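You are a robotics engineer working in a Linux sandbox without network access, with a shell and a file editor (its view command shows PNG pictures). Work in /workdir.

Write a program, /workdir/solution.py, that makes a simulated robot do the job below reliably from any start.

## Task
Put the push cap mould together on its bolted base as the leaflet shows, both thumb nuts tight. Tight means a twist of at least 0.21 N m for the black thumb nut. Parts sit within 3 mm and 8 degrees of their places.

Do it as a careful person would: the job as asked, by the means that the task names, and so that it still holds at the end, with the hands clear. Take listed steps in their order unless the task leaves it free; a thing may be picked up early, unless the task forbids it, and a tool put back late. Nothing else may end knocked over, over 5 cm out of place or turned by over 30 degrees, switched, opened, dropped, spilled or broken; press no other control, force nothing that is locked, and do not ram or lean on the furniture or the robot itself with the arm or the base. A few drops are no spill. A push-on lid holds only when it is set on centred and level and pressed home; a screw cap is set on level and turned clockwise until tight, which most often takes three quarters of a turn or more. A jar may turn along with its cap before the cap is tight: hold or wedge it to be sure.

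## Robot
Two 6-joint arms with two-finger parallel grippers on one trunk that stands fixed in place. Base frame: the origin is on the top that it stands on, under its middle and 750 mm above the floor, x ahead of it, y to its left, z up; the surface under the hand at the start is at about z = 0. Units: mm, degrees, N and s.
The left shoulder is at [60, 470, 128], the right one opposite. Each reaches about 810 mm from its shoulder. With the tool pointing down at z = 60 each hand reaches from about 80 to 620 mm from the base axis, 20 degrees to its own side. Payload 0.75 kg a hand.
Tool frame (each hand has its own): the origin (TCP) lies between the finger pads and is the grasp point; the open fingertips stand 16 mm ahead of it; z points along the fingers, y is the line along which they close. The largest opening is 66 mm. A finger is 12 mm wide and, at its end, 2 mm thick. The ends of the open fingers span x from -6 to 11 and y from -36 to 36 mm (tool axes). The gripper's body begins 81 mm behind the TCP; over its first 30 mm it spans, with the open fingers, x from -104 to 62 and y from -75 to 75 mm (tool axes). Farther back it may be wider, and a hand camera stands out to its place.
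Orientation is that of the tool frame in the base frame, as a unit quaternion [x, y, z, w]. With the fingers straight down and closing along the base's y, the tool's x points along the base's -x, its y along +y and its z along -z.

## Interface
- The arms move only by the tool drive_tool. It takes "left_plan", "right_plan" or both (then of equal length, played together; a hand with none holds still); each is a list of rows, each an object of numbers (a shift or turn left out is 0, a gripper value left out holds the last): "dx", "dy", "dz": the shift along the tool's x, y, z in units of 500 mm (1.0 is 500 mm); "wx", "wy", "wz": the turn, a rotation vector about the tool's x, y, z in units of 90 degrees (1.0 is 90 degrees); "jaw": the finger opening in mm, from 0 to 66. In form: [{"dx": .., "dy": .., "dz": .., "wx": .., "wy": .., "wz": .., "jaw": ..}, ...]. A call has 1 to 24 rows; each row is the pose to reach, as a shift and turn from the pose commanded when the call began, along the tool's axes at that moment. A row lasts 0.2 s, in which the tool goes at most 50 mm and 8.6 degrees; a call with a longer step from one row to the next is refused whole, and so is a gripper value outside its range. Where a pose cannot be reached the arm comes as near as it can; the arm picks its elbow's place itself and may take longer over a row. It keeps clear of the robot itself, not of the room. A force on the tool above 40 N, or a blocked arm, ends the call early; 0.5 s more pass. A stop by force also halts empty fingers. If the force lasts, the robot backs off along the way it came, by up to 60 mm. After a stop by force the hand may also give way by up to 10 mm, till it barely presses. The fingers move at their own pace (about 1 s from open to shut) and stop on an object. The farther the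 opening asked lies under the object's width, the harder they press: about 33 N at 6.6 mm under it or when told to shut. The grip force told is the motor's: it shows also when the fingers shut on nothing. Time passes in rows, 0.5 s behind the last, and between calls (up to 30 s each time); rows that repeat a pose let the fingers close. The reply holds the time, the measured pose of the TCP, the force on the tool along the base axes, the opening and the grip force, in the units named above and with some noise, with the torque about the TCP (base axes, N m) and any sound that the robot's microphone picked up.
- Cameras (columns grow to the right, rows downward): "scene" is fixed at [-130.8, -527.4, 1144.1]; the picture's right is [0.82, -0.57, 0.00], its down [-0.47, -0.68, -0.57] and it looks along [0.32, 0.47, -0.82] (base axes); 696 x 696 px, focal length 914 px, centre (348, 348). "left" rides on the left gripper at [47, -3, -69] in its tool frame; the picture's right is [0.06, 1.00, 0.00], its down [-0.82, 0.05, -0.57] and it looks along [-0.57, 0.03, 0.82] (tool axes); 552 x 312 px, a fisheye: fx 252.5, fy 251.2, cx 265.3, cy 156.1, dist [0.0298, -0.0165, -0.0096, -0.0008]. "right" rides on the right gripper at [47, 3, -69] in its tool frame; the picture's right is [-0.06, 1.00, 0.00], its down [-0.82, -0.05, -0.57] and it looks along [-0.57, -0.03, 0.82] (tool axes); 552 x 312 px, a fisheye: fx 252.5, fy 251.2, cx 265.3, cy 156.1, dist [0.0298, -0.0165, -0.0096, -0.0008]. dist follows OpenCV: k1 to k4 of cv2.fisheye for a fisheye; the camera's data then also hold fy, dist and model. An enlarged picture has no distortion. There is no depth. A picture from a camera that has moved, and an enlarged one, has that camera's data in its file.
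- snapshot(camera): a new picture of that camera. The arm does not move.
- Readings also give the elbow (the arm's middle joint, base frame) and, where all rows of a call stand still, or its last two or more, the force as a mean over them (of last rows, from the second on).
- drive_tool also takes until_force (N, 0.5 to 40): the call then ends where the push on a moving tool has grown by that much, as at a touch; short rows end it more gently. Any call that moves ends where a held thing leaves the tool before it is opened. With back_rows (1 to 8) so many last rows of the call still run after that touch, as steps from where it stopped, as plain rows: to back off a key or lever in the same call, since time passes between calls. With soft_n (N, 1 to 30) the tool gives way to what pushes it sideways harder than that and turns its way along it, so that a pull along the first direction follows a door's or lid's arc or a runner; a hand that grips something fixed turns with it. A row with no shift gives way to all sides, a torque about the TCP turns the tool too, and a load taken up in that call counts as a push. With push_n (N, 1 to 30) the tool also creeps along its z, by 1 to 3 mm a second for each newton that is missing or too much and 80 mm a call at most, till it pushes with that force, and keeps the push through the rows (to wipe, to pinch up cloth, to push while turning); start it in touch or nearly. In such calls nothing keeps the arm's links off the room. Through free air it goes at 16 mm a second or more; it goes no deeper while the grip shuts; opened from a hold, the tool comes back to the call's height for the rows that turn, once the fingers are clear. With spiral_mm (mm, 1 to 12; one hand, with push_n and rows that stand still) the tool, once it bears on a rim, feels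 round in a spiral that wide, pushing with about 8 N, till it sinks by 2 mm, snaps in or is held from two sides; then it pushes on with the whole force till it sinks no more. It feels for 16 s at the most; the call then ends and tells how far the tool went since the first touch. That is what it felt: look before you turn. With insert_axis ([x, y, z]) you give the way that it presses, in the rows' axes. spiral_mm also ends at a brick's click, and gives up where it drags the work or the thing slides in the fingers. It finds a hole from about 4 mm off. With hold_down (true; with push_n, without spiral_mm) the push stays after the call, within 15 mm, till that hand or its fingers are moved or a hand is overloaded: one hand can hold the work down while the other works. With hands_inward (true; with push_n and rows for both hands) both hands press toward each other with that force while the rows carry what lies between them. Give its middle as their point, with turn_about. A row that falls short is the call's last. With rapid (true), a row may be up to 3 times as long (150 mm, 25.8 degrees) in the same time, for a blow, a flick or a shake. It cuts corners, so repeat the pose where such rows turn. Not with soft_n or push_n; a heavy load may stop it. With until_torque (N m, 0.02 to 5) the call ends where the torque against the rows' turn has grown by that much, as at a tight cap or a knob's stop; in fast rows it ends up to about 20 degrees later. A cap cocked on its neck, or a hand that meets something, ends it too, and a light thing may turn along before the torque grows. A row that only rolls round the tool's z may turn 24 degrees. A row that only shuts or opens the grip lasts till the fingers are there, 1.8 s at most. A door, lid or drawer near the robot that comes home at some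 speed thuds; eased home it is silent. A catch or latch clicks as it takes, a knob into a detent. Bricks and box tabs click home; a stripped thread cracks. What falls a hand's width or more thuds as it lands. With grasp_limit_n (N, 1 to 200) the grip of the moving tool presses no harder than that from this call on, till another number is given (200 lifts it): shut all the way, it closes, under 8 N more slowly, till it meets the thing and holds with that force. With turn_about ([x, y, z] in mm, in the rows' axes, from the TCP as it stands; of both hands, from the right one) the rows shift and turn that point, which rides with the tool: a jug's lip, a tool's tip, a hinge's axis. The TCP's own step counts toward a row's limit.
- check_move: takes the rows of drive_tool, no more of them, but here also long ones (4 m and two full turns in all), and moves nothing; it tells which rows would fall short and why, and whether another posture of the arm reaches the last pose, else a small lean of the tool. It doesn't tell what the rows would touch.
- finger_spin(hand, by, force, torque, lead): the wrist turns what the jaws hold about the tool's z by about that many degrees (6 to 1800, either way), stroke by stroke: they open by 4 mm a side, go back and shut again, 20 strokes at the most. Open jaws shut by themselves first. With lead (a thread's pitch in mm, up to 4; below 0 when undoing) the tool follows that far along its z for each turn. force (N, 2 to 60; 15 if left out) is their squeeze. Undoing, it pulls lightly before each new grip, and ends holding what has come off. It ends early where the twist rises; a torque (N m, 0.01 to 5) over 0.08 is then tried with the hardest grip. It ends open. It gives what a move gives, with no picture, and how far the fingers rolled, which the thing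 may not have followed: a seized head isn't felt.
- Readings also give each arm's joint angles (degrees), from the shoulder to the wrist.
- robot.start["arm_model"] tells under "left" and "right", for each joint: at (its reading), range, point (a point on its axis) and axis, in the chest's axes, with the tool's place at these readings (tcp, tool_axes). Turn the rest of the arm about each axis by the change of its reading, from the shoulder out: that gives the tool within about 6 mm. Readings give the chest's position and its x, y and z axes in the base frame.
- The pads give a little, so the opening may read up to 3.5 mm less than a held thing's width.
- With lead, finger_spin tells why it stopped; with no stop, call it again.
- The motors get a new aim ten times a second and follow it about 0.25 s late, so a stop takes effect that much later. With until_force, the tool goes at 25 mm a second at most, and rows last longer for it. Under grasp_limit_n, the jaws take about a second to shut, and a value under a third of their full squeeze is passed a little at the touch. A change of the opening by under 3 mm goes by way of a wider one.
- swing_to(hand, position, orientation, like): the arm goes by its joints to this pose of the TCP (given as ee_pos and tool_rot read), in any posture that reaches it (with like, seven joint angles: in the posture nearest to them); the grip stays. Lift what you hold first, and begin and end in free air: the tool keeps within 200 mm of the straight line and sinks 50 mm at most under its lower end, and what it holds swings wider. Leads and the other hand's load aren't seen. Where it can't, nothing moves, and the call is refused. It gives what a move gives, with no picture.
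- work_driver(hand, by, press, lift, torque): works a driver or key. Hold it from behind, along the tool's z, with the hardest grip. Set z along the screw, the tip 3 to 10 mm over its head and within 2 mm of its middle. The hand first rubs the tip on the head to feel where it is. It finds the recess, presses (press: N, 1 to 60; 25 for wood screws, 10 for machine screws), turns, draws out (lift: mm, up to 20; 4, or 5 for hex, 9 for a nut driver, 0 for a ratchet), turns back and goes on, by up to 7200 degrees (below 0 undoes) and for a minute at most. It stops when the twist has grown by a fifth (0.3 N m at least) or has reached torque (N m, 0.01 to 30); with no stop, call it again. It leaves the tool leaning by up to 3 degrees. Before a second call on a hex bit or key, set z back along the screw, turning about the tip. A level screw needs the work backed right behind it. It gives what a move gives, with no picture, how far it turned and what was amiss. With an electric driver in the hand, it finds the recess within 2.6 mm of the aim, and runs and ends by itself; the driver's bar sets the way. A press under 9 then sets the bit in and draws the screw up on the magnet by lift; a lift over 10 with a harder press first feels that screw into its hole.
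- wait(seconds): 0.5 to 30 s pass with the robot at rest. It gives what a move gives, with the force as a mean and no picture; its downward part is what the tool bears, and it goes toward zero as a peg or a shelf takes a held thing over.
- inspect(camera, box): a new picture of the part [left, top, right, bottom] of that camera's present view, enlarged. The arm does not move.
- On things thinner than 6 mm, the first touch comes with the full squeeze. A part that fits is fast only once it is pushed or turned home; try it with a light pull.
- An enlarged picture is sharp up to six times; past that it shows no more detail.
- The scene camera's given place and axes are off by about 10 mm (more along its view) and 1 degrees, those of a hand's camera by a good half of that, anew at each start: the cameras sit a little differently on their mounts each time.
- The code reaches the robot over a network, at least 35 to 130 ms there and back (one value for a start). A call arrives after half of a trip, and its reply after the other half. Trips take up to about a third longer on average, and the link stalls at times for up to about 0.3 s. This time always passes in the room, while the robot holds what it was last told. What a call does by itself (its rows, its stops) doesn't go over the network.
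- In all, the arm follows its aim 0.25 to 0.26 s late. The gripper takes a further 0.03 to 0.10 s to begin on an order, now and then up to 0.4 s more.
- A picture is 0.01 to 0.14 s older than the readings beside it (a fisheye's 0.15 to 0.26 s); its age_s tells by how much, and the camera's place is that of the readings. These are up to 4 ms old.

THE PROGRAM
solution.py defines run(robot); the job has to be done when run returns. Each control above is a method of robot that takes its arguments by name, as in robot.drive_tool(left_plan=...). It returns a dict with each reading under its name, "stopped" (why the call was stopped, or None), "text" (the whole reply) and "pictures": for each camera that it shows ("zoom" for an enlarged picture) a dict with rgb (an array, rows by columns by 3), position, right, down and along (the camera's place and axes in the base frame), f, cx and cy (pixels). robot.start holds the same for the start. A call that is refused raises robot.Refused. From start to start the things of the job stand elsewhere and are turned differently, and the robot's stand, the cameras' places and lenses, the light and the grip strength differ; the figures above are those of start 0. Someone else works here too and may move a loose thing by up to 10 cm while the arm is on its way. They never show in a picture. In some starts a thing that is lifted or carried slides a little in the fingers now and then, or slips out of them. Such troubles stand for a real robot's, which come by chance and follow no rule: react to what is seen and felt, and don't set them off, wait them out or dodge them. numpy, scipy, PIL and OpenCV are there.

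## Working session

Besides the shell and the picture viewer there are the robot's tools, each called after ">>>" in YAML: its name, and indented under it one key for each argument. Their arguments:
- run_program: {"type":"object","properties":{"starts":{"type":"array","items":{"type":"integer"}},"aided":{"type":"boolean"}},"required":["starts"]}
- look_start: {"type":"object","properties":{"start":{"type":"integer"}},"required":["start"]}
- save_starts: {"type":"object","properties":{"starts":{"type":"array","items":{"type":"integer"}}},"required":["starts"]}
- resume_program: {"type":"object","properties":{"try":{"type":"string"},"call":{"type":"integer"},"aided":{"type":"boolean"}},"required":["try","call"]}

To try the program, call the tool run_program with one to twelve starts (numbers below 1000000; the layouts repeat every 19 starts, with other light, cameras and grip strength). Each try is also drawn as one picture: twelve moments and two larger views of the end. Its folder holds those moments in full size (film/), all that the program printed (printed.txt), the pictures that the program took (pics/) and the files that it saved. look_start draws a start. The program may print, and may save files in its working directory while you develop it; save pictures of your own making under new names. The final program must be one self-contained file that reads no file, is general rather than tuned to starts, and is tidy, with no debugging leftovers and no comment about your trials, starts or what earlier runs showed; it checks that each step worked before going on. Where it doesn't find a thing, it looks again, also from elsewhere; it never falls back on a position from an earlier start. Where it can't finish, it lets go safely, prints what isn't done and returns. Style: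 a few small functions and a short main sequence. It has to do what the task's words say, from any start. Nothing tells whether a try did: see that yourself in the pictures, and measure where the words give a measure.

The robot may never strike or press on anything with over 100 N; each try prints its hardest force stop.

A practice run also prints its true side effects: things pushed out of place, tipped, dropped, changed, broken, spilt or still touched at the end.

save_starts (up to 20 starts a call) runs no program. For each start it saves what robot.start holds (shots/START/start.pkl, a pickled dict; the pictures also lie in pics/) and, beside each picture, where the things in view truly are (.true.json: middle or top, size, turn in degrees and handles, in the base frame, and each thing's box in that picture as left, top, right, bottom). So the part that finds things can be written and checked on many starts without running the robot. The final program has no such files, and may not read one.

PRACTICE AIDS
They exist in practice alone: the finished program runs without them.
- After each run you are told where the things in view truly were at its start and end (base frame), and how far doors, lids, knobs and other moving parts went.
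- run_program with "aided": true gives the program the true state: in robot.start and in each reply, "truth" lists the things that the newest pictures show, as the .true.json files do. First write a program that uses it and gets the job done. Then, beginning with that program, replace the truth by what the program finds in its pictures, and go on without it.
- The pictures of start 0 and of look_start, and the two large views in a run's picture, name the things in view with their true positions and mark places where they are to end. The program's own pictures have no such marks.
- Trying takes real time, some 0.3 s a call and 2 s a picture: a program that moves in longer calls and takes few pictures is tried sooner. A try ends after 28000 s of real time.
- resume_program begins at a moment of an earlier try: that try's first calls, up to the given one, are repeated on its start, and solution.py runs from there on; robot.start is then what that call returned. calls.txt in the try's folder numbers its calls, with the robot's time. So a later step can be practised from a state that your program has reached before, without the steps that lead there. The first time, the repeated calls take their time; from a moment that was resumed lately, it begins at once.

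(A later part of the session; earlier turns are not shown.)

>>> run_program:
  starts: [26,1,3,6]
  aided: true

```text
start 26: the program ran to its end; ended at 201 s after 120 calls; force stops 0; side effects: mo pin0 is still touched; picture: runs/018_start26/film.png
truly, at the start (base frame, mm): black ejector plate middle [151.0, 218.0, 6.0], turned 154.0 degrees; blue retainer plate middle [219.0, 382.0, 5.0], turned -148.0 degrees; silver core plate middle [439.0, 266.0, 8.0], turned 90.0 degrees; gold cavity plate middle [464.0, 12.0, 10.0], turned -82.0 degrees; ejector pin middle [480.0, -150.0, 39.0], turned -90.0 degrees; red buffer middle [470.0, 380.0, 11.0], turned 30.0 degrees; grey spacer middle [192.0, 41.0, 22.0], turned -179.0 degrees; copper core middle [222.0, -21.0, 11.0], turned 93.0 degrees; brass guide bush middle [207.0, -101.0, 13.0], turned -93.0 degrees; ejector pin middle [480.0, -200.0, 39.0], turned -90.0 degrees; red buffer middle [545.0, 313.0, 11.0], turned 21.0 degrees; grey spacer middle [459.0, -357.0, 22.0], turned 25.0 degrees; copper core middle [325.0, -168.0, 11.0], turned 91.0 degrees; brass guide bush middle [341.0, -271.0, 13.0], turned -56.0 degrees; steel sprue bush middle [394.0, -200.0, 16.0], turned 39.0 degrees; black thumb nut middle [368.0, 96.0, 8.0], turned -88.0 degrees
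truly, at the end (base frame, mm): black ejector plate middle [304.0, 50.0, 22.0], turned 90.0 degrees; blue retainer plate middle [219.0, 382.0, 5.0], turned -148.0 degrees; silver core plate middle [439.0, 266.0, 8.0], turned 90.0 degrees; gold cavity plate middle [464.0, 12.0, 10.0], turned -82.0 degrees; ejector pin middle [303.0, 74.0, 63.0], turned -60.0 degrees; red buffer middle [470.0, 380.0, 11.0], turned 30.0 degrees; grey spacer middle [192.0, 41.0, 22.0], turned -179.0 degrees; copper core middle [222.0, -21.0, 11.0], turned 93.0 degrees; brass guide bush middle [207.0, -101.0, 13.0], turned -93.0 degrees; ejector pin middle [305.0, 23.0, 57.0], turned -45.0 degrees; red buffer middle [545.0, 313.0, 11.0], turned 21.0 degrees; grey spacer middle [459.0, -357.0, 22.0], turned 25.0 degrees; copper core middle [325.0, -168.0, 11.0], turned 91.0 degrees; brass guide bush middle [341.0, -271.0, 13.0], turned -56.0 degrees; steel sprue bush middle [394.0, -200.0, 16.0], turned 39.0 degrees; black thumb nut middle [368.0, 96.0, 8.0], turned -88.0 degrees
the ejector pin does not go in
ERR Setback('the ejector pin does not go in')

start 1: the program ran to its end; ended at 223 s after 129 calls; force stops 0; side effects: mo pin0 is still touched; picture: runs/018_start1/film.png
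truly, at the start (base frame, mm): black ejector plate middle [195.0, 80.0, 6.0], turned 60.0 degrees; blue retainer plate middle [218.0, 270.0, 5.0], turned 19.0 degrees; silver core plate middle [453.0, 247.0, 8.0], turned 77.0 degrees; gold cavity plate middle [441.0, 42.0, 10.0], turned 67.0 degrees; ejector pin middle [480.0, -150.0, 39.0], turned -90.0 degrees; red buffer middle [341.0, 369.0, 11.0], turned 155.0 degrees; grey spacer middle [388.0, -86.0, 22.0], turned 25.0 degrees; copper core middle [531.0, -315.0, 11.0], turned -121.0 degrees; brass guide bush middle [67.0, -158.0, 13.0], turned -73.0 degrees; ejector pin middle [480.0, -200.0, 39.0], turned -90.0 degrees; red buffer middle [273.0, 352.0, 11.0], turned -57.0 degrees; grey spacer middle [372.0, -193.0, 22.0], turned 101.0 degrees; copper core middle [196.0, -42.0, 11.0], turned 104.0 degrees; brass guide bush middle [166.0, -155.0, 13.0], turned -47.0 degrees; steel sprue bush middle [582.0, -251.0, 16.0], turned 4.0 degrees; black thumb nut middle [301.0, -236.0, 8.0], turned -133.0 degrees
truly, at the end (base frame, mm): black ejector plate middle [305.0, 50.0, 22.0], turned 90.0 degrees; blue retainer plate middle [218.0, 270.0, 5.0], turned 19.0 degrees; silver core plate middle [453.0, 247.0, 8.0], turned 77.0 degrees; gold cavity plate middle [441.0, 42.0, 10.0], turned 67.0 degrees; ejector pin middle [306.0, 78.0, 62.0], turned -56.0 degrees; red buffer middle [341.0, 369.0, 11.0], turned 155.0 degrees; grey spacer middle [388.0, -86.0, 22.0], turned 25.0 degrees; copper core middle [531.0, -315.0, 11.0], turned -121.0 degrees; brass guide bush middle [67.0, -158.0, 13.0], turned -73.0 degrees; ejector pin middle [304.0, 23.0, 57.0], turned -44.0 degrees; red buffer middle [273.0,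 352.0, 11.0], turned -57.0 degrees; grey spacer middle [372.0, -193.0, 22.0], turned 101.0 degrees; copper core middle [196.0, -42.0, 11.0], turned 104.0 degrees; brass guide bush middle [166.0, -155.0, 13.0], turned -47.0 degrees; steel sprue bush middle [582.0, -251.0, 16.0], turned 4.0 degrees; black thumb nut middle [301.0, -236.0, 8.0], turned -133.0 degrees
the ejector pin does not go in
ERR Setback('the ejector pin does not go in')

start 3: the program ran to its end; ended at 474 s after 291 calls; force stops 0; side effects: mo core0 is still touched; picture: runs/018_start3/film.png
truly, at the start (base frame, mm): black ejector plate middle [194.0, 231.0, 6.0], turned 92.0 degrees; blue retainer plate middle [368.0, 274.0, 5.0], turned -94.0 degrees; silver core plate middle [465.0, 280.0, 8.0], turned -90.0 degrees; gold cavity plate middle [435.0, 134.0, 10.0], turned -14.0 degrees; ejector pin middle [480.0, -150.0, 39.0], turned -90.0 degrees; red buffer middle [340.0, 408.0, 11.0], turned -72.0 degrees; grey spacer middle [178.0, 124.0, 22.0], turned -31.0 degrees; copper core middle [330.0, -246.0, 11.0], turned -127.0 degrees; brass guide bush middle [410.0, -239.0, 13.0], turned 24.0 degrees; ejector pin middle [480.0, -200.0, 39.0], turned -90.0 degrees; red buffer middle [258.0, 222.0, 11.0], turned -97.0 degrees; grey spacer middle [478.0, -325.0, 22.0], turned 110.0 degrees; copper core middle [158.0, -205.0, 11.0], turned 170.0 degrees; brass guide bush middle [320.0, -141.0, 13.0], turned 117.0 degrees; steel sprue bush middle [444.0, -80.0, 16.0], turned 54.0 degrees; black thumb nut middle [213.0, -64.0, 8.0], turned 3.0 degrees
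truly, at the end (base frame, mm): black ejector plate middle [305.0, 50.0, 22.0], turned 90.0 degrees; blue retainer plate middle [305.0, 50.0, 33.0], turned -90.0 degrees; silver core plate middle [305.0, 50.0, 69.0], turned -90.0 degrees; gold cavity plate middle [435.0, 134.0, 10.0], turned -14.0 degrees; ejector pin middle [305.0, 77.0, 57.0], turned -60.0 degrees; red buffer middle [306.0, 77.0, 49.0], turned -132.0 degrees; grey spacer middle [305.0, 114.0, 38.0], turned -30.0 degrees; copper core middle [304.0, 21.0, 87.0], turned -95.0 degrees; brass guide bush middle [410.0, -239.0, 13.0], turned 24.0 degrees; ejector pin middle [305.0, 22.0, 57.0], turned -45.0 degrees; red buffer middle [305.0, 23.0, 49.0], turned -157.0 degrees; grey spacer middle [305.0, -14.0, 38.0], turned 155.0 degrees; copper core middle [158.0, -205.0, 11.0], turned 170.0 degrees; brass guide bush middle [320.0, -141.0, 13.0], turned 117.0 degrees; steel sprue bush middle [444.0, -80.0, 16.0], turned 54.0 degrees; black thumb nut middle [213.0, -64.0, 8.0], turned 3.0 degrees
the copper core does not go in
ERR Setback('the copper core does not go in')

start 6: the program ran to its end; ended at 353 s after 210 calls; force stops 0; side effects: mo spacer0 is still touched; picture: runs/018_start6/film.png
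truly, at the start (base frame, mm): black ejector plate middle [221.0, 241.0, 6.0], turned 4.0 degrees; blue retainer plate middle [258.0, 365.0, 5.0], turned 41.0 degrees; silver core plate middle [427.0, 146.0, 8.0], turned -77.0 degrees; gold cavity plate middle [446.0, -72.0, 10.0], turned -11.0 degrees; ejector pin middle [480.0, -150.0, 39.0], turned -90.0 degrees; red buffer middle [528.0, 297.0, 11.0], turned -154.0 degrees; grey spacer middle [155.0, 13.0, 22.0], turned 20.0 degrees; copper core middle [205.0, -65.0, 11.0], turned -68.0 degrees; brass guide bush middle [211.0, -237.0, 13.0], turned -66.0 degrees; ejector pin middle [480.0, -200.0, 39.0], turned -90.0 degrees; red buffer middle [326.0, 230.0, 11.0], turned -3.0 degrees; grey spacer middle [220.0, 98.0, 22.0], turned 158.0 degrees; copper core middle [502.0, -343.0, 11.0], turned -145.0 degrees; brass guide bush middle [328.0, -294.0, 13.0], turned -162.0 degrees; steel sprue bush middle [263.0, -108.0, 16.0], turned 40.0 degrees; black thumb nut middle [411.0, -204.0, 8.0], turned 96.0 degrees
truly, at the end (base frame, mm): black ejector plate middle [305.0, 50.0, 22.0], turned -90.0 degrees; blue retainer plate middle [305.0, 51.0, 33.0], turned -90.0 degrees; silver core plate middle [427.0, 146.0, 8.0], turned -77.0 degrees; gold cavity plate middle [446.0, -72.0, 10.0], turned -11.0 degrees; ejector pin middle [305.0, 77.0, 57.0], turned -56.0 degrees; red buffer middle [304.0, 77.0, 49.0], turned 71.0 degrees; grey spacer middle [304.0, -16.0, 126.0], turned 19.0 degrees; copper core middle [205.0, -65.0, 11.0], turned -68.0 degrees; brass guide bush middle [211.0, -237.0, 13.0], turned -66.0 degrees; ejector pin middle [305.0, 23.0, 57.0], turned -7.0 degrees; red buffer middle [305.0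, 24.0, 49.0], turned -32.0 degrees; grey spacer middle [220.0, 98.0, 22.0], turned 158.0 degrees; copper core middle [502.0, -343.0, 11.0], turned -145.0 degrees; brass guide bush middle [328.0, -294.0, 13.0], turned -162.0 degrees; steel sprue bush middle [263.0, -108.0, 16.0], turned 40.0 degrees; black thumb nut middle [411.0, -204.0, 8.0], turned 96.0 degrees
the grey spacer does not go in
ERR Setback('the grey spacer does not go in')
```

```bash
cd /workdir && ls && wc -l src/*.py && cat src/a_geom.py src/b_parts.py
```

```text
ana.py
build.sh
data
devlib.py
devwrap.py
dims.py
dry.py
e1.py
e2.py
e3.py
e4.py
jl.py
kin0.py
lg.sh
mont.py
ov.py
pics
runs
shots
solution.py
src
start0
t1.py
t10.py
t11.py
t12.py
t13.py
t2.py
t3.py
t4.py
t5.py
t6.py
t7.py
t8.py
t9.py
tools.py
v
vis0.py
x1.py
x2.py
  154 src/a_geom.py
   78 src/b_parts.py
  159 src/c_view.py
  183 src/d_arm.py
   78 src/e_bench.py
  326 src/f_job.py
  978 total
"""Puts the push cap mould together. The hand cameras measure every pose by fitting shape models to edges."""
import copy
import functools
import itertools
from dataclasses import dataclass

import cv2
import numpy as np
from scipy import fft
from scipy.optimize import least_squares
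from scipy.spatial.transform import Rotation

inv, norm = np.linalg.inv, np.linalg.norm


# ---------------------------------------------------------------- poses (4 x 4 matrices; mm and degrees)

def pose(at=(0, 0, 0), turn=(0, 0, 0)):
    T = np.eye(4)
    T[:3, :3], T[:3, 3] = cv2.Rodrigues(np.radians(np.array(turn, float)))[0], at
    return T


def frame(at, rotation):
    return pose(at, rotation.as_rotvec(degrees=True))


def upright(x, y, z=0, yaw=0):
    return pose((x, y, z), (0, 0, yaw))


def raised(T, by):
    return pose((0, 0, by)) @ T


def apply(T, points):
    return np.asarray(points, float) @ T[:3, :3].T + T[:3, 3]


def turn_of(T):
    return Rotation.from_matrix(T[:3, :3]).as_rotvec(degrees=True)


def yaw_of(T):
    return np.degrees(np.arctan2(T[1, 0], T[0, 0]))


def nudged(T, by):
    """T shifted by by[:3] and turned about its own origin by by[3:]."""
    out = pose(turn=by[3:]) @ T
    out[:3, 3] = T[:3, 3] + by[:3]
    return out


def gap(A, B):
    """The nudge that takes B to A."""
    return np.r_[A[:3, 3] - B[:3, 3], turn_of(A @ inv(B))]


def swing(a, b):
    """The shortest turn from direction a to direction b."""
    axis = np.cross(a, b)
    return axis / (norm(axis) + 1e-12) * np.degrees(np.arctan2(norm(axis), np.dot(a, b)))


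def wrapped(angle):
    return (angle + 180) % 360 - 180


# ---------------------------------------------------------------- shapes

def quad(x0, x1, y0, y1, z):
    return [(x0, y0, z), (x1, y0, z), (x1, y1, z), (x0, y1, z)]


def box(x0, x1, y0, y1, z0, z1):
    return quad(x0, x1, y0, y1, z0) + quad(x0, x1, y0, y1, z1)


def slab(length, width, height, bevel=.45):
    x, y = length / 2, width / 2
    return quad(-x, x, -y, y, 0) + quad(bevel - x, x - bevel, bevel - y, y - bevel, height)


def pair(x, *rest):
    return [(x, *rest), (-x, *rest)]


def line(a, b, step):
    a, along = np.array(a, float), np.subtract(b, a)
    n = max(1, int(norm(along) / step))
    return np.c_[a + np.outer((np.arange(n) + .5) / n, along), np.tile(along / norm(along), (n, 1))]


def ring(x, y, r, z, step):
    a = np.linspace(0, 2 * np.pi, max(10, int(6.3 * r / step)), endpoint=False)
    return np.c_[x + r * np.cos(a), y + r * np.sin(a), z + 0 * a, -np.sin(a), np.cos(a), 0 * a]


def faces(corners):
    """Outward normals and offsets of a block's six faces."""
    c = corners[np.array([(0, 1, 2, 3), (4, 5, 6, 7), (0, 1, 5, 4), (1, 2, 6, 5), (2, 3, 7, 6), (3, 0, 4, 7)])]
    n = np.cross(c[:, 2] - c[:, 0], c[:, 3] - c[:, 1])
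    n *= (np.sign((n * (c.mean(1) - corners.mean(0))).sum(1)) / norm(n, axis=1))[:, None]
    return n, (n * c.mean(1)).sum(1)


class Shape:
    """Convex blocks (8 corners), upright rods (x, y, r, z0, z1, top's r) and the rims of holes (x, y, r, z)."""

    def __init__(self, blocks=(), rods=(), rims=()):
        self.blocks, self.rods, self.rims = [np.array(b, float) for b in blocks], list(rods), list(rims)
        self.faces = [faces(b) for b in self.blocks]

    def joined(self, other, x, y, z):
        return Shape(self.blocks + [b + (x, y, z) for b in other.blocks],
                     self.rods + [np.add(r, (x, y, 0, z, z, 0)) for r in other.rods],
                     self.rims + [np.add(r, (x, y, 0, z)) for r in other.rims])

    def hulls(self):
        """The corners of each solid."""
        return self.blocks + [np.vstack([ring(x, y, r, z, 5)[:, :3] for z in ends]) for x, y, r, *ends, _ in self.rods]

    def outline(self, eye, step):
        """Points on the edges and silhouettes for this eye, and the edges' directions there."""
        out = [line(c[i], c[j], step) for c in self.blocks for k in range(4)
               for i, j in ((k, (k + 1) % 4), (k + 4, (k + 1) % 4 + 4), (k, k + 4))]
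        out += [ring(*rim, step) for rim in self.rims]
        for x, y, r, z0, z1, top in self.rods:
            out += [ring(x, y, r, z0, step), ring(x, y, top, z1, step)]
            away = np.hypot(eye[0] - x, eye[1] - y)
            if away > r and z1 - z0 > 5:
                for a in np.arctan2(eye[1] - y, eye[0] - x) + np.arccos(r / away) * np.array([1, -1]):
                    foot = x + r * np.cos(a), y + r * np.sin(a)
                    out.append(line((*foot, z0), (*foot, z1 - r + top), step))
        return np.hsplit(np.vstack(out), 2)

    def hides(self, points, eye, grow=-.1):
        ray = eye - points + 1e-7
        hidden = np.zeros(len(points), bool)
        for n, offset in self.faces:
            rate = ray @ n.T
            t = (offset + grow - points @ n.T) / rate
            hidden |= np.where(rate < 0, t, 0).max(1).clip(0) < np.where(rate > 0, t, 1).min(1).clip(None, 1)
        flat = (ray[:, :2] ** 2).sum(1)
        for x, y, r, z0, z1, _ in self.rods:
            off = points[:, :2] - (x, y)
            mid = -(off * ray[:, :2]).sum(1) / flat
            half = np.sqrt((mid ** 2 - ((off ** 2).sum(1) - (r + grow) ** 2) / flat).clip(0))
            t = (np.array([[z0 - grow], [z1 + grow]]) - points[:, 2]) / ray[:, 2]
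            hidden |= np.maximum(mid - half, t.min(0)).clip(0) < np.minimum(mid + half, t.max(0)).clip(None, 1)
        return hidden


# ---------------------------------------------------------------- the mould and the hand

@dataclass(eq=False)
class Kind:
    name: str
    shape: Shape
    height: float           # of its top face
    width: float = 0        # between the fingers
    grip: float = 0         # height of the fingertips above its foot
    seats: tuple = ()       # along the base
    level: float = 0        # of its foot above the table, once seated
    entries: tuple = ()     # heights above the seat at which it meets something that guides it

    @property
    def round(self):
        return not self.shape.blocks


def plate(length, height, rims):
    return Shape([slab(length, 56, height)], rims=[(x, 0, r, height) for x, r in rims]), height, 56


def turned(bore, *stages):
    height = stages[-1][2]
    return Shape(rods=[(0, 0, *stage) for stage in stages], rims=[(0, 0, bore, height)] * (bore > 0)), height


BASE = Kind("base", Shape([slab(209, 82.4, 16, 0)],
                          pair(64, 0, 5.9, 16, 103.8, 4.45) + pair(64, 0, 4, 103.8, 122, 3)
                          + pair(43, 0, 2.9, 16, 41.6, 1.6)
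                          + pair(94.2, 30, 4.6, 16, 20.4, 4.6) + pair(94.2, -30, 4.6, 16, 20.4, 4.6)), 16)
RACK = Kind("rack", Shape([slab(170, 36, 24, 0)], pair(74.5, 0, 5.2, 24, 26.5, 5.2),
                          [(x, 0, 7.1, 24) for x in (-50, 0, 50)]), 24)
PIN = Kind("ejector pin", *turned(0, (6.5, 0, 5, 6.5), (4, 5, 69.6, 2.9)), 8, 47, (-27, 27), 22, (6,))
NUT = Kind("black thumb nut", *turned(4.4, (9, 0, 4, 9), (14, 4, 15, 13.3)), 28, 2, (-64, 64), 105, (17,))
STEPS = (
    Kind("black ejector plate", *plate(100, 12, pair(43, 4.1) + pair(27, 7.7)), 2.5, (0,), 16, (26,)),
    PIN,
    Kind("blue retainer plate", *plate(100, 10, pair(43, 4.1) + pair(27, 5.2)), 1.8, (0,), 28, (63, 14)),
    Kind("red buffer", *turned(4.7, (10, 0, 22, 10)), 20, 6, (-27, 27), 38, (53,)),
    Kind("grey spacer", *turned(6.6, (12.5, 0, 45, 12.45)), 25, 26, (-64, 64), 16, (106, 88)),
    Kind("silver core plate", *plate(160, 16, pair(64, 7.1) + pair(27, 16.2)), 2.5, (0,), 61, (61, 43, 30)),
    Kind("copper core", *turned(4.55, (15, 0, 8, 15), (11, 8, 22, 9.05)), 22, 10, (-27, 27), 69, (22, 8)),
    Kind("gold cavity plate", *plate(160, 20, pair(64, 9.9) + [(0, 6.6)]), 3, (0,), 77, (45, 14)),
    Kind("brass guide bush", *turned(6.35, (9, 0, 18, 9), (12, 18, 26, 12)), 24, 17.5, (-64, 64), 79, (43, 25, 18)),
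    Kind("steel sprue bush", *turned(5.7, (6, 0, 19, 6), (11, 19, 31, 9.5)), 22, 19, (0,), 78, (19,)),
    NUT,
)


def fingers(opening):
    y = opening / 2
    finger = np.array(quad(-1.6, 8.4, y - .2, y + 1.3, 16) + quad(-36.5, 26.7, y + 9.7, y + 45.2, -79))
    return Shape([finger, finger * (1, -1, 1)])


@functools.cache
def hand_points(opening):
    """Points all over the fingers and the undersides of the rail and the two cameras."""
    bodies = [box(-38, 30, -75, 75, -81, -111), box(33, 62, -15, 15, -57, -111),
              [(-106, -26, -90), (-50, -26, -108), (-50, 26, -108), (-106, 26, -90)] + quad(-112, -50, -26, 26, -140)]
    lines = [line(a, b, 6) for c in fingers(opening).blocks + Shape(bodies).blocks
             for i, j, k, m in ((0, 1, 3, 2), (0, 1, 4, 5), (1, 2, 5, 6), (2, 3, 6, 7), (3, 0, 7, 4))
             for a, b in zip(np.linspace(c[i], c[j], 8), np.linspace(c[k], c[m], 8))]
    return np.vstack([points[:, :3] for points in lines] + fingers(opening).blocks)


def pointing(lean=0):
    """The tool pointing down, leant about the line along which its fingers close."""
    return pose(turn=(0, 180 + lean, 0))


def grasp(kind, lean, shift):
    """The tool's pose as seen from a part that it holds."""
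    tilt = np.radians(abs(lean))
    return pose((shift, 0, kind.grip + 5 * (np.cos(tilt) + np.sin(tilt)))) @ pointing(lean) @ pose((-3, 0, -11))
```

```bash
cd /workdir && cat src/c_view.py
```

```text
# ---------------------------------------------------------------- pictures

def camera_pose(picture):
    return frame(picture["position"], Rotation.from_matrix(np.c_[picture["right"], picture["down"], picture["along"]]))


def sample(image, uv):
    flat = uv.reshape(-1, 2).astype("f4")
    grid = np.vstack([flat, np.zeros((1000 - len(flat) % 1000, 2), "f4")]).reshape(-1, 1000, 2)
    values = cv2.remap(image, grid, None, cv2.INTER_LINEAR).reshape(-1, *image.shape[2:])
    return values[:len(flat)].reshape(uv.shape[:-1] + image.shape[2:])


def grain(image, blur, floor):
    """Edge directions as unit complex numbers of twice the angle; faint edges give shorter ones."""
    soft = cv2.GaussianBlur(np.log(image + 25), (0, 0), blur)
    slope = (cv2.Sobel(soft, -1, 1, 0, ksize=1) + 1j * cv2.Sobel(soft, -1, 0, 1, ksize=1)) / 2
    return (slope ** 2).sum(2) / ((abs(slope) ** 2).sum(2) + floor ** 2)


def match(spectrum, uv, normals):
    """For every shift (wrapping round) of these edge points, how well they agree with a grain's spectrum."""
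    mark = np.zeros(spectrum.shape, "c8")
    col, row = np.round(uv).astype(int).T
    np.add.at(mark, (row % mark.shape[0], col % mark.shape[1]), (normals @ (1, 1j)) ** 2 / len(uv))
    return fft.ifft2(spectrum * fft.fft2(mark).conj()).real


class View:
    """An enlarged picture. T is the camera's pose, open marks the pixels that the hand does not cover."""

    def __init__(self, picture, T):
        self.T = T
        self.f, self.centre = picture["f"], np.array([picture["cx"], picture["cy"]]) - .5
        self.image = cv2.GaussianBlur(np.asarray(picture["rgb"], "f4"), (0, 0), .7)
        self.grain = grain(self.image, 1.2, .03)
        self.open = np.pad(np.ones(np.subtract(self.image.shape[:2], 8), "f4"), 4)

    def moved(self, T):
        twin = copy.copy(self)
        twin.T, twin.open = T, self.open.copy()
        return twin

    @property
    def eye(self):
        return self.T[:3, 3]

    def project(self, points):
        p = (points - self.eye) @ self.T[:3, :3]
        return self.centre + self.f * p[..., :2] / np.maximum(p[..., 2:], 1)

    def ray(self, uv):
        return self.T[:3, :3] @ np.r_[(uv - self.centre) / self.f, 1]

    def landing(self, uv, z):
        ray = self.ray(uv)
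        return self.eye + ray * (z - self.eye[2]) / ray[2]

    def without(self, shape, T, margin=4):
        """This view with a shape masked out."""
        twin = self.moved(self.T)
        for corners in shape.hulls():
            hull = cv2.convexHull(self.project(apply(T, corners)).astype("i4"))
            cv2.fillConvexPoly(twin.open, hull, 0)
            cv2.polylines(twin.open, [hull], True, 0, 2 * margin)
        return twin

    def sees(self, points, others=()):
        seen = sample(self.open, self.project(points)) > .99
        for shape, T in others:
            seen &= ~shape.hides(apply(inv(T), points), apply(inv(T), self.eye))
        return seen

    def colours(self, points):
        return sample(self.image, self.project(points))

    def edges(self, shape, T, others=(), spacing=3):
        """The edge points that should show: their places, pixels and normals in the picture."""
        eye = apply(inv(T), self.eye)
        points, along = shape.outline(eye, spacing * norm(eye) / self.f)
        seen = ~shape.hides(points, eye) & self.sees(apply(T, points), others)
        points, ahead = apply(T, points[seen]), apply(T, (points + .01 * along)[seen])
        uv = self.project(points)
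        normals = (self.project(ahead) - uv)[:, ::-1] * (1, -1)
        return points, uv, normals / norm(normals, axis=1, keepdims=True)

    def slide(self, shape, T, reach, others=()):
        """T moved across the line of sight, by up to reach mm, to where its edges agree best."""
        _, uv, normals = self.edges(shape, T, others)
        if len(uv) < 12:
            return T
        score = fft.fftshift(match(fft.fft2(np.pad(self.grain * self.open, (0, 88))), uv, normals))
        shifts = np.moveaxis(np.indices(score.shape)[::-1], 0, 2) - np.array(score.shape[::-1]) // 2
        near = norm(shifts, axis=2) <= reach * self.f / norm(T[:3, 3] - self.eye)
        turn = swing(self.ray(uv.mean(0)), self.ray(uv.mean(0) + shifts[near][score[near].argmax()]))
        return pose(self.eye, turn) @ pose(-self.eye) @ T

    def steps(self, uv, normals, reach):
        """Colour steps along each normal: their offsets in pixels and their strengths (0 to 1)."""
        offsets = np.arange(-reach - 2, reach + 3.)
        profile = sample(self.image, uv[:, None] + offsets[:, None] * normals[:, None])
        size = norm(profile[:, 2:] - profile[:, :-2], axis=2)
        a, b, c = size[:, :-2], size[:, 1:-1], size[:, 2:]
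        strength = ((b > a) & (b >= c)) * b ** 2 / (b ** 2 + (.12 * profile[:, 2:-2].mean(2) + 3) ** 2)
        return offsets[2:-2] + ((c - a) / np.maximum(4 * b - 2 * a - 2 * c, 1e-6)).clip(-.5, .5), strength

    def fit(self, shape, guess, spread, others=(), reaches=(10, 5, 3)):
        """The pose that lays the shape on the picture's edges, the share found, and its information matrix."""
        T, prior = guess, np.diag(1 / np.square(spread))
        for reach in reaches:
            points, uv, normals = self.edges(shape, T, others)
            if len(uv) < 12:
                return guess, 0., np.zeros((6, 6))
            moved = [self.project(apply(nudged(T, d) @ inv(T), points)) for d in np.eye(6) / 100]
            J = 100 * ((moved - uv) * normals).sum(2).T
            offsets, strength = self.steps(uv, normals, reach)
            change, pull = np.zeros(6), prior @ gap(T, guess)
            for width in np.geomspace(reach / 2, max(.7, reach / 8), 8):
                vote = strength * np.exp(-.5 * ((offsets - (J @ change)[:, None]) / width) ** 2)
                support = vote.sum(1)
                weight = 1 / (support + .15) / (2 * width) ** 2
                information = (J.T * weight * support) @ J
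                change = np.linalg.solve(information + prior, J.T @ (weight * (vote * offsets).sum(1)) - pull)
            T = nudged(T, change)
        return T, support.clip(0, 1).mean(), information

    def proof(self, shape, T, others=()):
        """How well (0 to 1) the picture's edges bear out a shape, in place and in direction."""
        _, uv, normals = self.edges(shape, T, others)
        if len(uv) < 6:
            return 0.
        offsets, strength = self.steps(uv, normals, 3)
        support = (strength * np.exp(-.5 * (offsets / max(.8, .3 * self.f / norm(T[:3, 3] - self.eye))) ** 2)).sum(1)
        col, row = np.round(uv).astype(int).T
        return np.mean(support.clip(0, 1) * np.cos(np.angle(self.grain[row, col] / (normals @ (1, 1j)) ** 2)))

    def search(self, kinds, cell=1.6, size=384):
        """Rough poses of whatever looks like the top face of one of these kinds standing on the table."""
        above = self.moved(pose(self.eye, (180, 0, 0)))
        above.f, middle = self.eye[2] / cell, self.landing(np.divide(self.open.shape, 2), 0)
        above.centre = above.centre + size / 2 - above.project(middle)
        rows, cols = (np.indices((size, size)) - size / 2) * cell
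        source = self.project(middle + np.dstack([cols, -rows, 0 * rows]))
        shown = cv2.erode(sample(self.open, source), np.ones((5, 5)))
        spectrum = fft.fft2(grain(sample(self.image, source), .7, .04) * shown)
        for kind in kinds:
            points, along = kind.shape.outline((0, 0, 1e4), cell)
            face = abs(points[:, 2] - kind.height) < .01
            yaws, scores = range(0, 1 if kind.round else 180, 3), []
            for T in (upright(*middle[:2], 0, yaw) for yaw in yaws):
                uv = above.project(apply(T, points[face])) - above.project(apply(T, (0, 0, kind.height)))
                scores.append(match(spectrum, uv, (along[face] @ T[:2, :3].T)[:, ::-1]))
            best = np.max(scores, 0)
            peaks = np.argwhere((best == cv2.dilate(best, np.ones((13, 13)))) & (best > .3))
            for row, col in sorted(peaks, key=lambda peak: -best[tuple(peak)])[:14 if kind.round else 2]:
                x, y, _ = above.landing(np.array([col, row]), kind.height)
                yield kind, upright(x, y, 0, yaws[np.argmax([score[row, col] for score in scores])])
```

```bash
cd /workdir && cat src/d_arm.py src/e_bench.py
```

```text
# ---------------------------------------------------------------- an arm

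UPPER_ARM, FOREARM, HAND, REACH = 305.9, 300., 199.7, 588.


class Setback(Exception):
    """A step did not work."""


class Arm:
    """Works in true poses: the joints truly stand at their readings plus offsets, which the camera measures."""

    def __init__(self, robot, side):
        self.robot, self.side, self.lens = robot, side, robot.start["pictures"][side]
        self.sign = 1 if side == "left" else -1
        self.shoulder = np.array([60., 470 * self.sign, 128])
        self.offsets, self.held = np.zeros(6), None
        self.slack = np.array([.25, .55, .35, .03, .05, .27])
        self.note(robot.start)
        self.restart()
        self.mount = inv(self.tool) @ camera_pose(self.lens)

    def note(self, reply):
        reading = frame(reply[self.side + "_ee_pos"], Rotation.from_quat(reply[self.side + "_tool_rot"]))
        self.read, self.opening = self.joints(reading), reply[self.side + "_opening"]
        return reply

    def restart(self):
        self.heading, self.wish = np.zeros(6), self.read
        self.aim = self.place(self.read + self.lead(self.read))

    @property
    def meant(self):
        """Where the tool would be if nothing held it back."""
        return self.place(self.wish + self.offsets)

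    @property
    def tool(self):
        return self.place(self.read + self.offsets)

    def wrist(self, T):
        return T[:3, 3] - HAND * T[:3, 2] - self.shoulder

    def joints(self, T):
        wrist = self.wrist(T)
        bend = np.arccos(np.clip((wrist @ wrist - UPPER_ARM ** 2 - FOREARM ** 2) / (2 * UPPER_ARM * FOREARM), -1, 1))
        lean = np.arctan2(norm(wrist[:2]), wrist[2]) - np.angle(UPPER_ARM + FOREARM * np.exp(1j * bend))
        arm = np.degrees([np.arctan2(wrist[1], wrist[0]), lean, bend])
        R = pose(turn=(0, -arm[1] - arm[2], 0)) @ pose(turn=(0, 0, -arm[0])) @ T
        return np.r_[arm, np.degrees(np.arctan2([R[1, 2], norm(R[:2, 2]), R[2, 1]], [R[0, 2], R[2, 2], -R[2, 0]]))]

    def place(self, joints):
        T = pose(self.shoulder)
        for angle, axis, length in zip(joints, (2, 1, 1, 2, 1, 2), (0, 0, UPPER_ARM, FOREARM, 0, HAND)):
            T = T @ pose((0, 0, length), angle * np.eye(3)[axis])
        return T

    def drawn_in(self, T, radius=np.inf):
        """T, moved level toward the shoulder till the wrist is within reach and within that radius."""
        x, y, z = self.wrist(T)
        share = min(1, min(radius, np.sqrt(REACH ** 2 - z ** 2)) / np.hypot(x, y))
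        return upright(x * (share - 1), y * (share - 1)) @ T

    def strain(self, T):
        """How awkward a pose is; infinite where the arm cannot take it."""
        stretch, (_, _, bend, twist, pitch, roll) = norm(self.wrist(T)), abs(self.joints(T))
        if stretch > REACH or bend > 150 or twist > 70 or not 20 < pitch < 120 or roll > 165:
            return np.inf
        return max(0, stretch - 565) / 40 + (twist / 60) ** 2 + (roll / 200) ** 2

    def lead(self, joints):
        """How far the command must run ahead of the joints, against their load and their friction."""
        load = np.dot(np.sin(np.radians(np.cumsum(joints[1:3]))), (UPPER_ARM, FOREARM)) / 400 - 1
        sag = np.array([0, -.8 - 1.35 * load, -.5 - .3 * load, 0, 0, 0])
        return sag + self.heading * self.slack * (1, 1 + .55 * load, 1 + .3 * load, 1, 1, 1)

    def follow(self, route, pace=45, jaw=None, free=True):
        """Runs through these joint angles at pace mm a row, easing in and out. Free: it touches nothing."""
        route = np.vstack([self.wish + self.offsets, route])
        route = np.vstack([route[:1]] + [np.linspace(a, b, int(abs(b - a).max() / 3) + 2)[1:]
                                         for a, b in zip(route, route[1:])])
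        legs = np.array([gap(b, a) for a, b in itertools.pairwise(map(self.place, route))])
        marks = np.cumsum(np.r_[0, np.maximum(norm(legs[:, :3], axis=1) / pace, norm(legs[:, 3:], axis=1) / 7.5)])
        count = int(marks[-1] + (2.99 if pace > 20 else 1.99))
        speeds = np.minimum(np.arange(count) + .5, np.arange(count)[::-1] + .5).clip(0, 2 if pace > 20 else 1)
        stops = np.cumsum(np.r_[0, speeds]) / speeds.sum() * marks[-1]
        rows = np.array([np.interp(stops, marks, angles) for angles in route.T]).T - self.offsets
        bias, before, aims = self.joints(self.aim) - self.wish - self.lead(self.wish), self.heading, []
        for a, b in itertools.pairwise(rows):
            self.heading = np.clip(self.heading + 5 * (b - a) / self.slack, -1, 1)
            aims.append(self.place(b + bias + self.lead(b)))
        self.send(aims + 2 * aims[-1:], jaw)
        self.wish = self.read if free else rows[-1]
        if pace > 20:
            self.slack *= np.exp(.05 * (self.heading - before) * ((rows[-1] - self.read) / self.slack).clip(-1, 1))

    def send(self, aims, jaw=None, **options):
        chain = [self.aim]
        for aim in aims:
            step = gap(aim, chain[-1])
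            count = int(max(norm(step[:3]) / 49, norm(step[3:]) / 8.4)) + 1
            chain += [nudged(chain[-1], step * (k + 1) / count) for k in range(count)]
        for batch in np.array_split(chain[1:], (len(chain) + 18) // 20):
            rows = [np.r_[T[:3, 3] / 500, turn_of(T) / 90].tolist() for T in inv(self.aim) @ batch]
            plan = [dict(zip(("dx", "dy", "dz", "wx", "wy", "wz", "jaw"), row + [jaw] * (jaw is not None)))
                    for row in rows]
            reply = self.note(self.robot.drive_tool(**{self.side + "_plan": plan}, **options))
            self.aim = batch[-1]
            if reply["stopped"]:
                self.restart()
                raise Setback(f"the {self.side} arm was stopped: {reply['stopped']}")

    def straight(self, start, goal):
        step = gap(goal, start)
        shares = np.linspace(0, 1, int(norm(step) / 8) + 2)[1:]
        return [self.joints(self.drawn_in(nudged(start, share * step))) for share in shares]

    def move(self, goal, pace=30, **options):
        self.follow(self.straight(self.meant, goal), pace, **options)

    def press(self, depth):
        """Aims this far below where the tool is, by the shoulder alone, so that what is held up does not skid."""
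        route = self.wish + self.offsets
        route[1] = self.read[1] + self.offsets[1] + np.degrees(depth / norm((self.tool[:3, 3] - self.shoulder)[:2]))
        self.follow([route], 7, free=False)

    def rock(self, radius):
        """Stirs with the wrist, in circles that widen to the radius and close again."""
        turns = np.linspace(0, 5 * np.pi, 19)
        swings = np.degrees(radius / HAND) * abs(np.sin(turns / 5)) ** .7 * np.exp(1j * turns)
        self.send([self.place(self.joints(self.aim) + (0, 0, 0, s.real, s.imag, 0)) for s in (*swings, 0)])

    def settle(self, goal, jaw=None):
        """Goes to the goal and corrects till it is roughly there."""
        for _ in range(3):
            self.move(goal, 15, jaw=jaw)
            if norm(gap(goal, self.tool) / (1.8, 1.8, 4, .7, .7, 1.2)) < 1:
                break

    def creep(self, goal, tip=(0, 0, 10), within=.8, yaw_within=2.):
        """Brings the tip to its place by turning the wrist and by sinking, so that no heavy joint turns back."""
        for _ in range(4):
            tool, there = self.tool, apply(goal, tip)
            miss, yaw = there - apply(tool, tip), gap(goal, tool)[5]
            if norm(miss[:2]) < within and miss[2] > -1.2 and abs(yaw) < yaw_within:
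                break
            wrist = self.wrist(tool) + self.shoulder
            now, wanted = apply(tool, tip) - wrist, there - wrist
            wanted[2] = -np.sqrt(now @ now - wanted[:2] @ wanted[:2])
            roll = upright(0, 0, 0, -yaw * (abs(yaw) > yaw_within))
            tool = pose(wrist, .7 * swing(now, wanted)) @ pose(-wrist) @ tool @ roll
            sink = max(0, apply(tool, tip)[2] - there[2])
            self.move(raised(tool, min(.3 * sink, 3) * (sink > 4) - sink), 8)

    def correct(self, seen, true, information):
        """Changes the joint offsets so that a fixed thing is seen where it truly is."""
        J = 100 * np.array([gap(self.place(self.read + self.offsets + d) @ inv(self.tool) @ seen, seen)
                            for d in np.eye(6) / 100]).T
        weight = information @ inv(np.eye(6) + np.diag([.1, .1, .1, .15, .15, .1]) ** 2 @ information)
        self.offsets = self.offsets + np.linalg.solve(J.T @ weight @ J + np.eye(6) / .4 ** 2,
                                                      J.T @ weight @ gap(true, seen))

    def jaws(self, opening):
        self.send([self.aim], float(opening))

    def look(self, points, margin=.05):
        """An enlarged picture of these points."""
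        camera, lens = self.tool @ self.mount, self.lens
        seen = apply(inv(camera), points)
        flat = (seen[:, :2] / seen[:, 2:].clip(1)).clip(-1.1, 1.1)
        half = np.ptp(flat, axis=0).max() / 2 + margin
        corners = (flat.min(0) + flat.max(0)) / 2 + half * np.array([(-1, -1), (1, -1), (-1, 1), (1, 1)])
        K = np.array([[lens["f"], 0, lens["cx"]], [0, lens["fy"], lens["cy"]], [0, 0, 1]])
        u, v = cv2.fisheye.distortPoints(corners[None], K, np.array(lens["dist"]))[0].T
        size = np.array(np.shape(lens["rgb"])[1::-1])
        low = np.clip([u[::2].max(), v[:2].max()], 0, size - 40)
        high = np.clip([u[1::2].min(), v[2:].min()], low + 40, size)
        reply = self.robot.inspect(camera=self.side, box=[int(edge) for edge in (*low, *high)])
        view = View(reply["pictures"]["zoom"], camera)
        view.arm, view.read = self, self.read
        return view


# ---------------------------------------------------------------- what lies on the table

CELL, CORNER, CELLS = 2.5, np.array([-240., -760.]), (416, 608)
LEAFLET_SLOPE = 2.
ROBOT = Shape([box(-240, -15, -25, 25, 0, 600), box(-15, 22, -25, 25, 0, 220)],
              [(0, 0, 48, 0, 55, 48), (0, 0, 36, 0, 130, 36)]
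              + [(60, y, r, 0, z, r) for y in (-470, 470) for r, z in ((105, 18), (68, 170))])


@dataclass(eq=False)
class Thing:
    kind: Kind
    T: np.ndarray
    score: float = 1


def cells(points):
    return ((points[..., :2] - CORNER) / CELL).round().clip(0, np.subtract(CELLS, 1)).astype("i4")


def widened(grid, by):
    size = 2 * round(by / CELL) + 1
    return cv2.dilate(grid.astype("f4"), cv2.getStructuringElement(cv2.MORPH_ELLIPSE, (size, size)))


def is_green(colours):
    red, green, blue = np.moveaxis(colours, -1, 0)
    return (green > 1.05 * red + 2) & (green > .95 * blue)


class Bench:
    """The things found so far, and a map of where the table was seen bare, covered, or covered by the leaflet."""

    def __init__(self):
        self.base, self.mould, self.things = None, BASE.shape, []
        self.ground = np.dstack([np.moveaxis(np.indices(CELLS), 0, 2) * CELL + CORNER, np.zeros(CELLS)])
        self.bare, self.covered, self.bright = np.zeros((3, *CELLS), bool)

    def standing(self, but=None):
        return [(self.mould, self.base)] + [(t.kind.shape, t.T) for t in self.things if t is not but]

    def chart(self, view):
        colours = view.colours(self.ground)
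        for shape, T in self.standing():
            if view.sees(np.vstack([apply(T, corners) for corners in shape.hulls()])).any():
                view = view.without(shape, T)
        seen = view.sees(self.ground)
        self.bare |= seen & is_green(colours)
        self.covered |= seen & (self.ground[..., 0] > 130)
        self.bright |= seen & (colours.min(2) > 150)

    def skyline(self, but=None):
        """Returns a function that tells how badly points come too near to anything but that thing."""
        heights = np.zeros(CELLS, "f4")
        solids = [apply(T, c) for shape, T in self.standing(but) + [(ROBOT, pose())] for c in shape.hulls()]
        for corners in sorted(solids, key=lambda c: c[:, 2].max()):
            cv2.fillConvexPoly(heights, cv2.convexHull(cells(corners)[:, ::-1].copy()), corners[:, 2].max())
        covered = widened(widened(self.bare | ~self.covered, 8) == 0, 8) > 0
        paper = cv2.morphologyEx(widened(self.bright, 15) * covered, cv2.MORPH_OPEN, np.ones((3, 90)))
        heights = np.maximum(heights, (LEAFLET_SLOPE * CELL * np.cumsum(widened(paper, 5), 0)).clip(0, 290))
        layers = [(widened(heights, margin), cost) for margin, cost in ((2.5, 20), (5, 2), (10, .5))]
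        unknown = widened(covered & (heights == 0) & (widened(paper, 20) == 0), 5)

        def crowding(points):
            at, z = tuple(cells(points).T), points[:, 2].clip(0) + 1.5
            return (sum(cost * np.tanh((layer[at] - z).max().clip(0) / 6) for layer, cost in layers)
                    + 3 * (unknown[at] * (1 - z / 200).clip(0) ** 2).max())
        return crowding

    def identify(self, view, kinds):
        """The things of these kinds in a view."""
        found = []
        for kind, T in view.search(kinds):
            T = view.fit(kind.shape, T, (3, 3, 1.5, .4, .4, 3), reaches=(5, 3))[0]
            found.append(Thing(kind, T, view.proof(kind.shape, T)))
        return found
```

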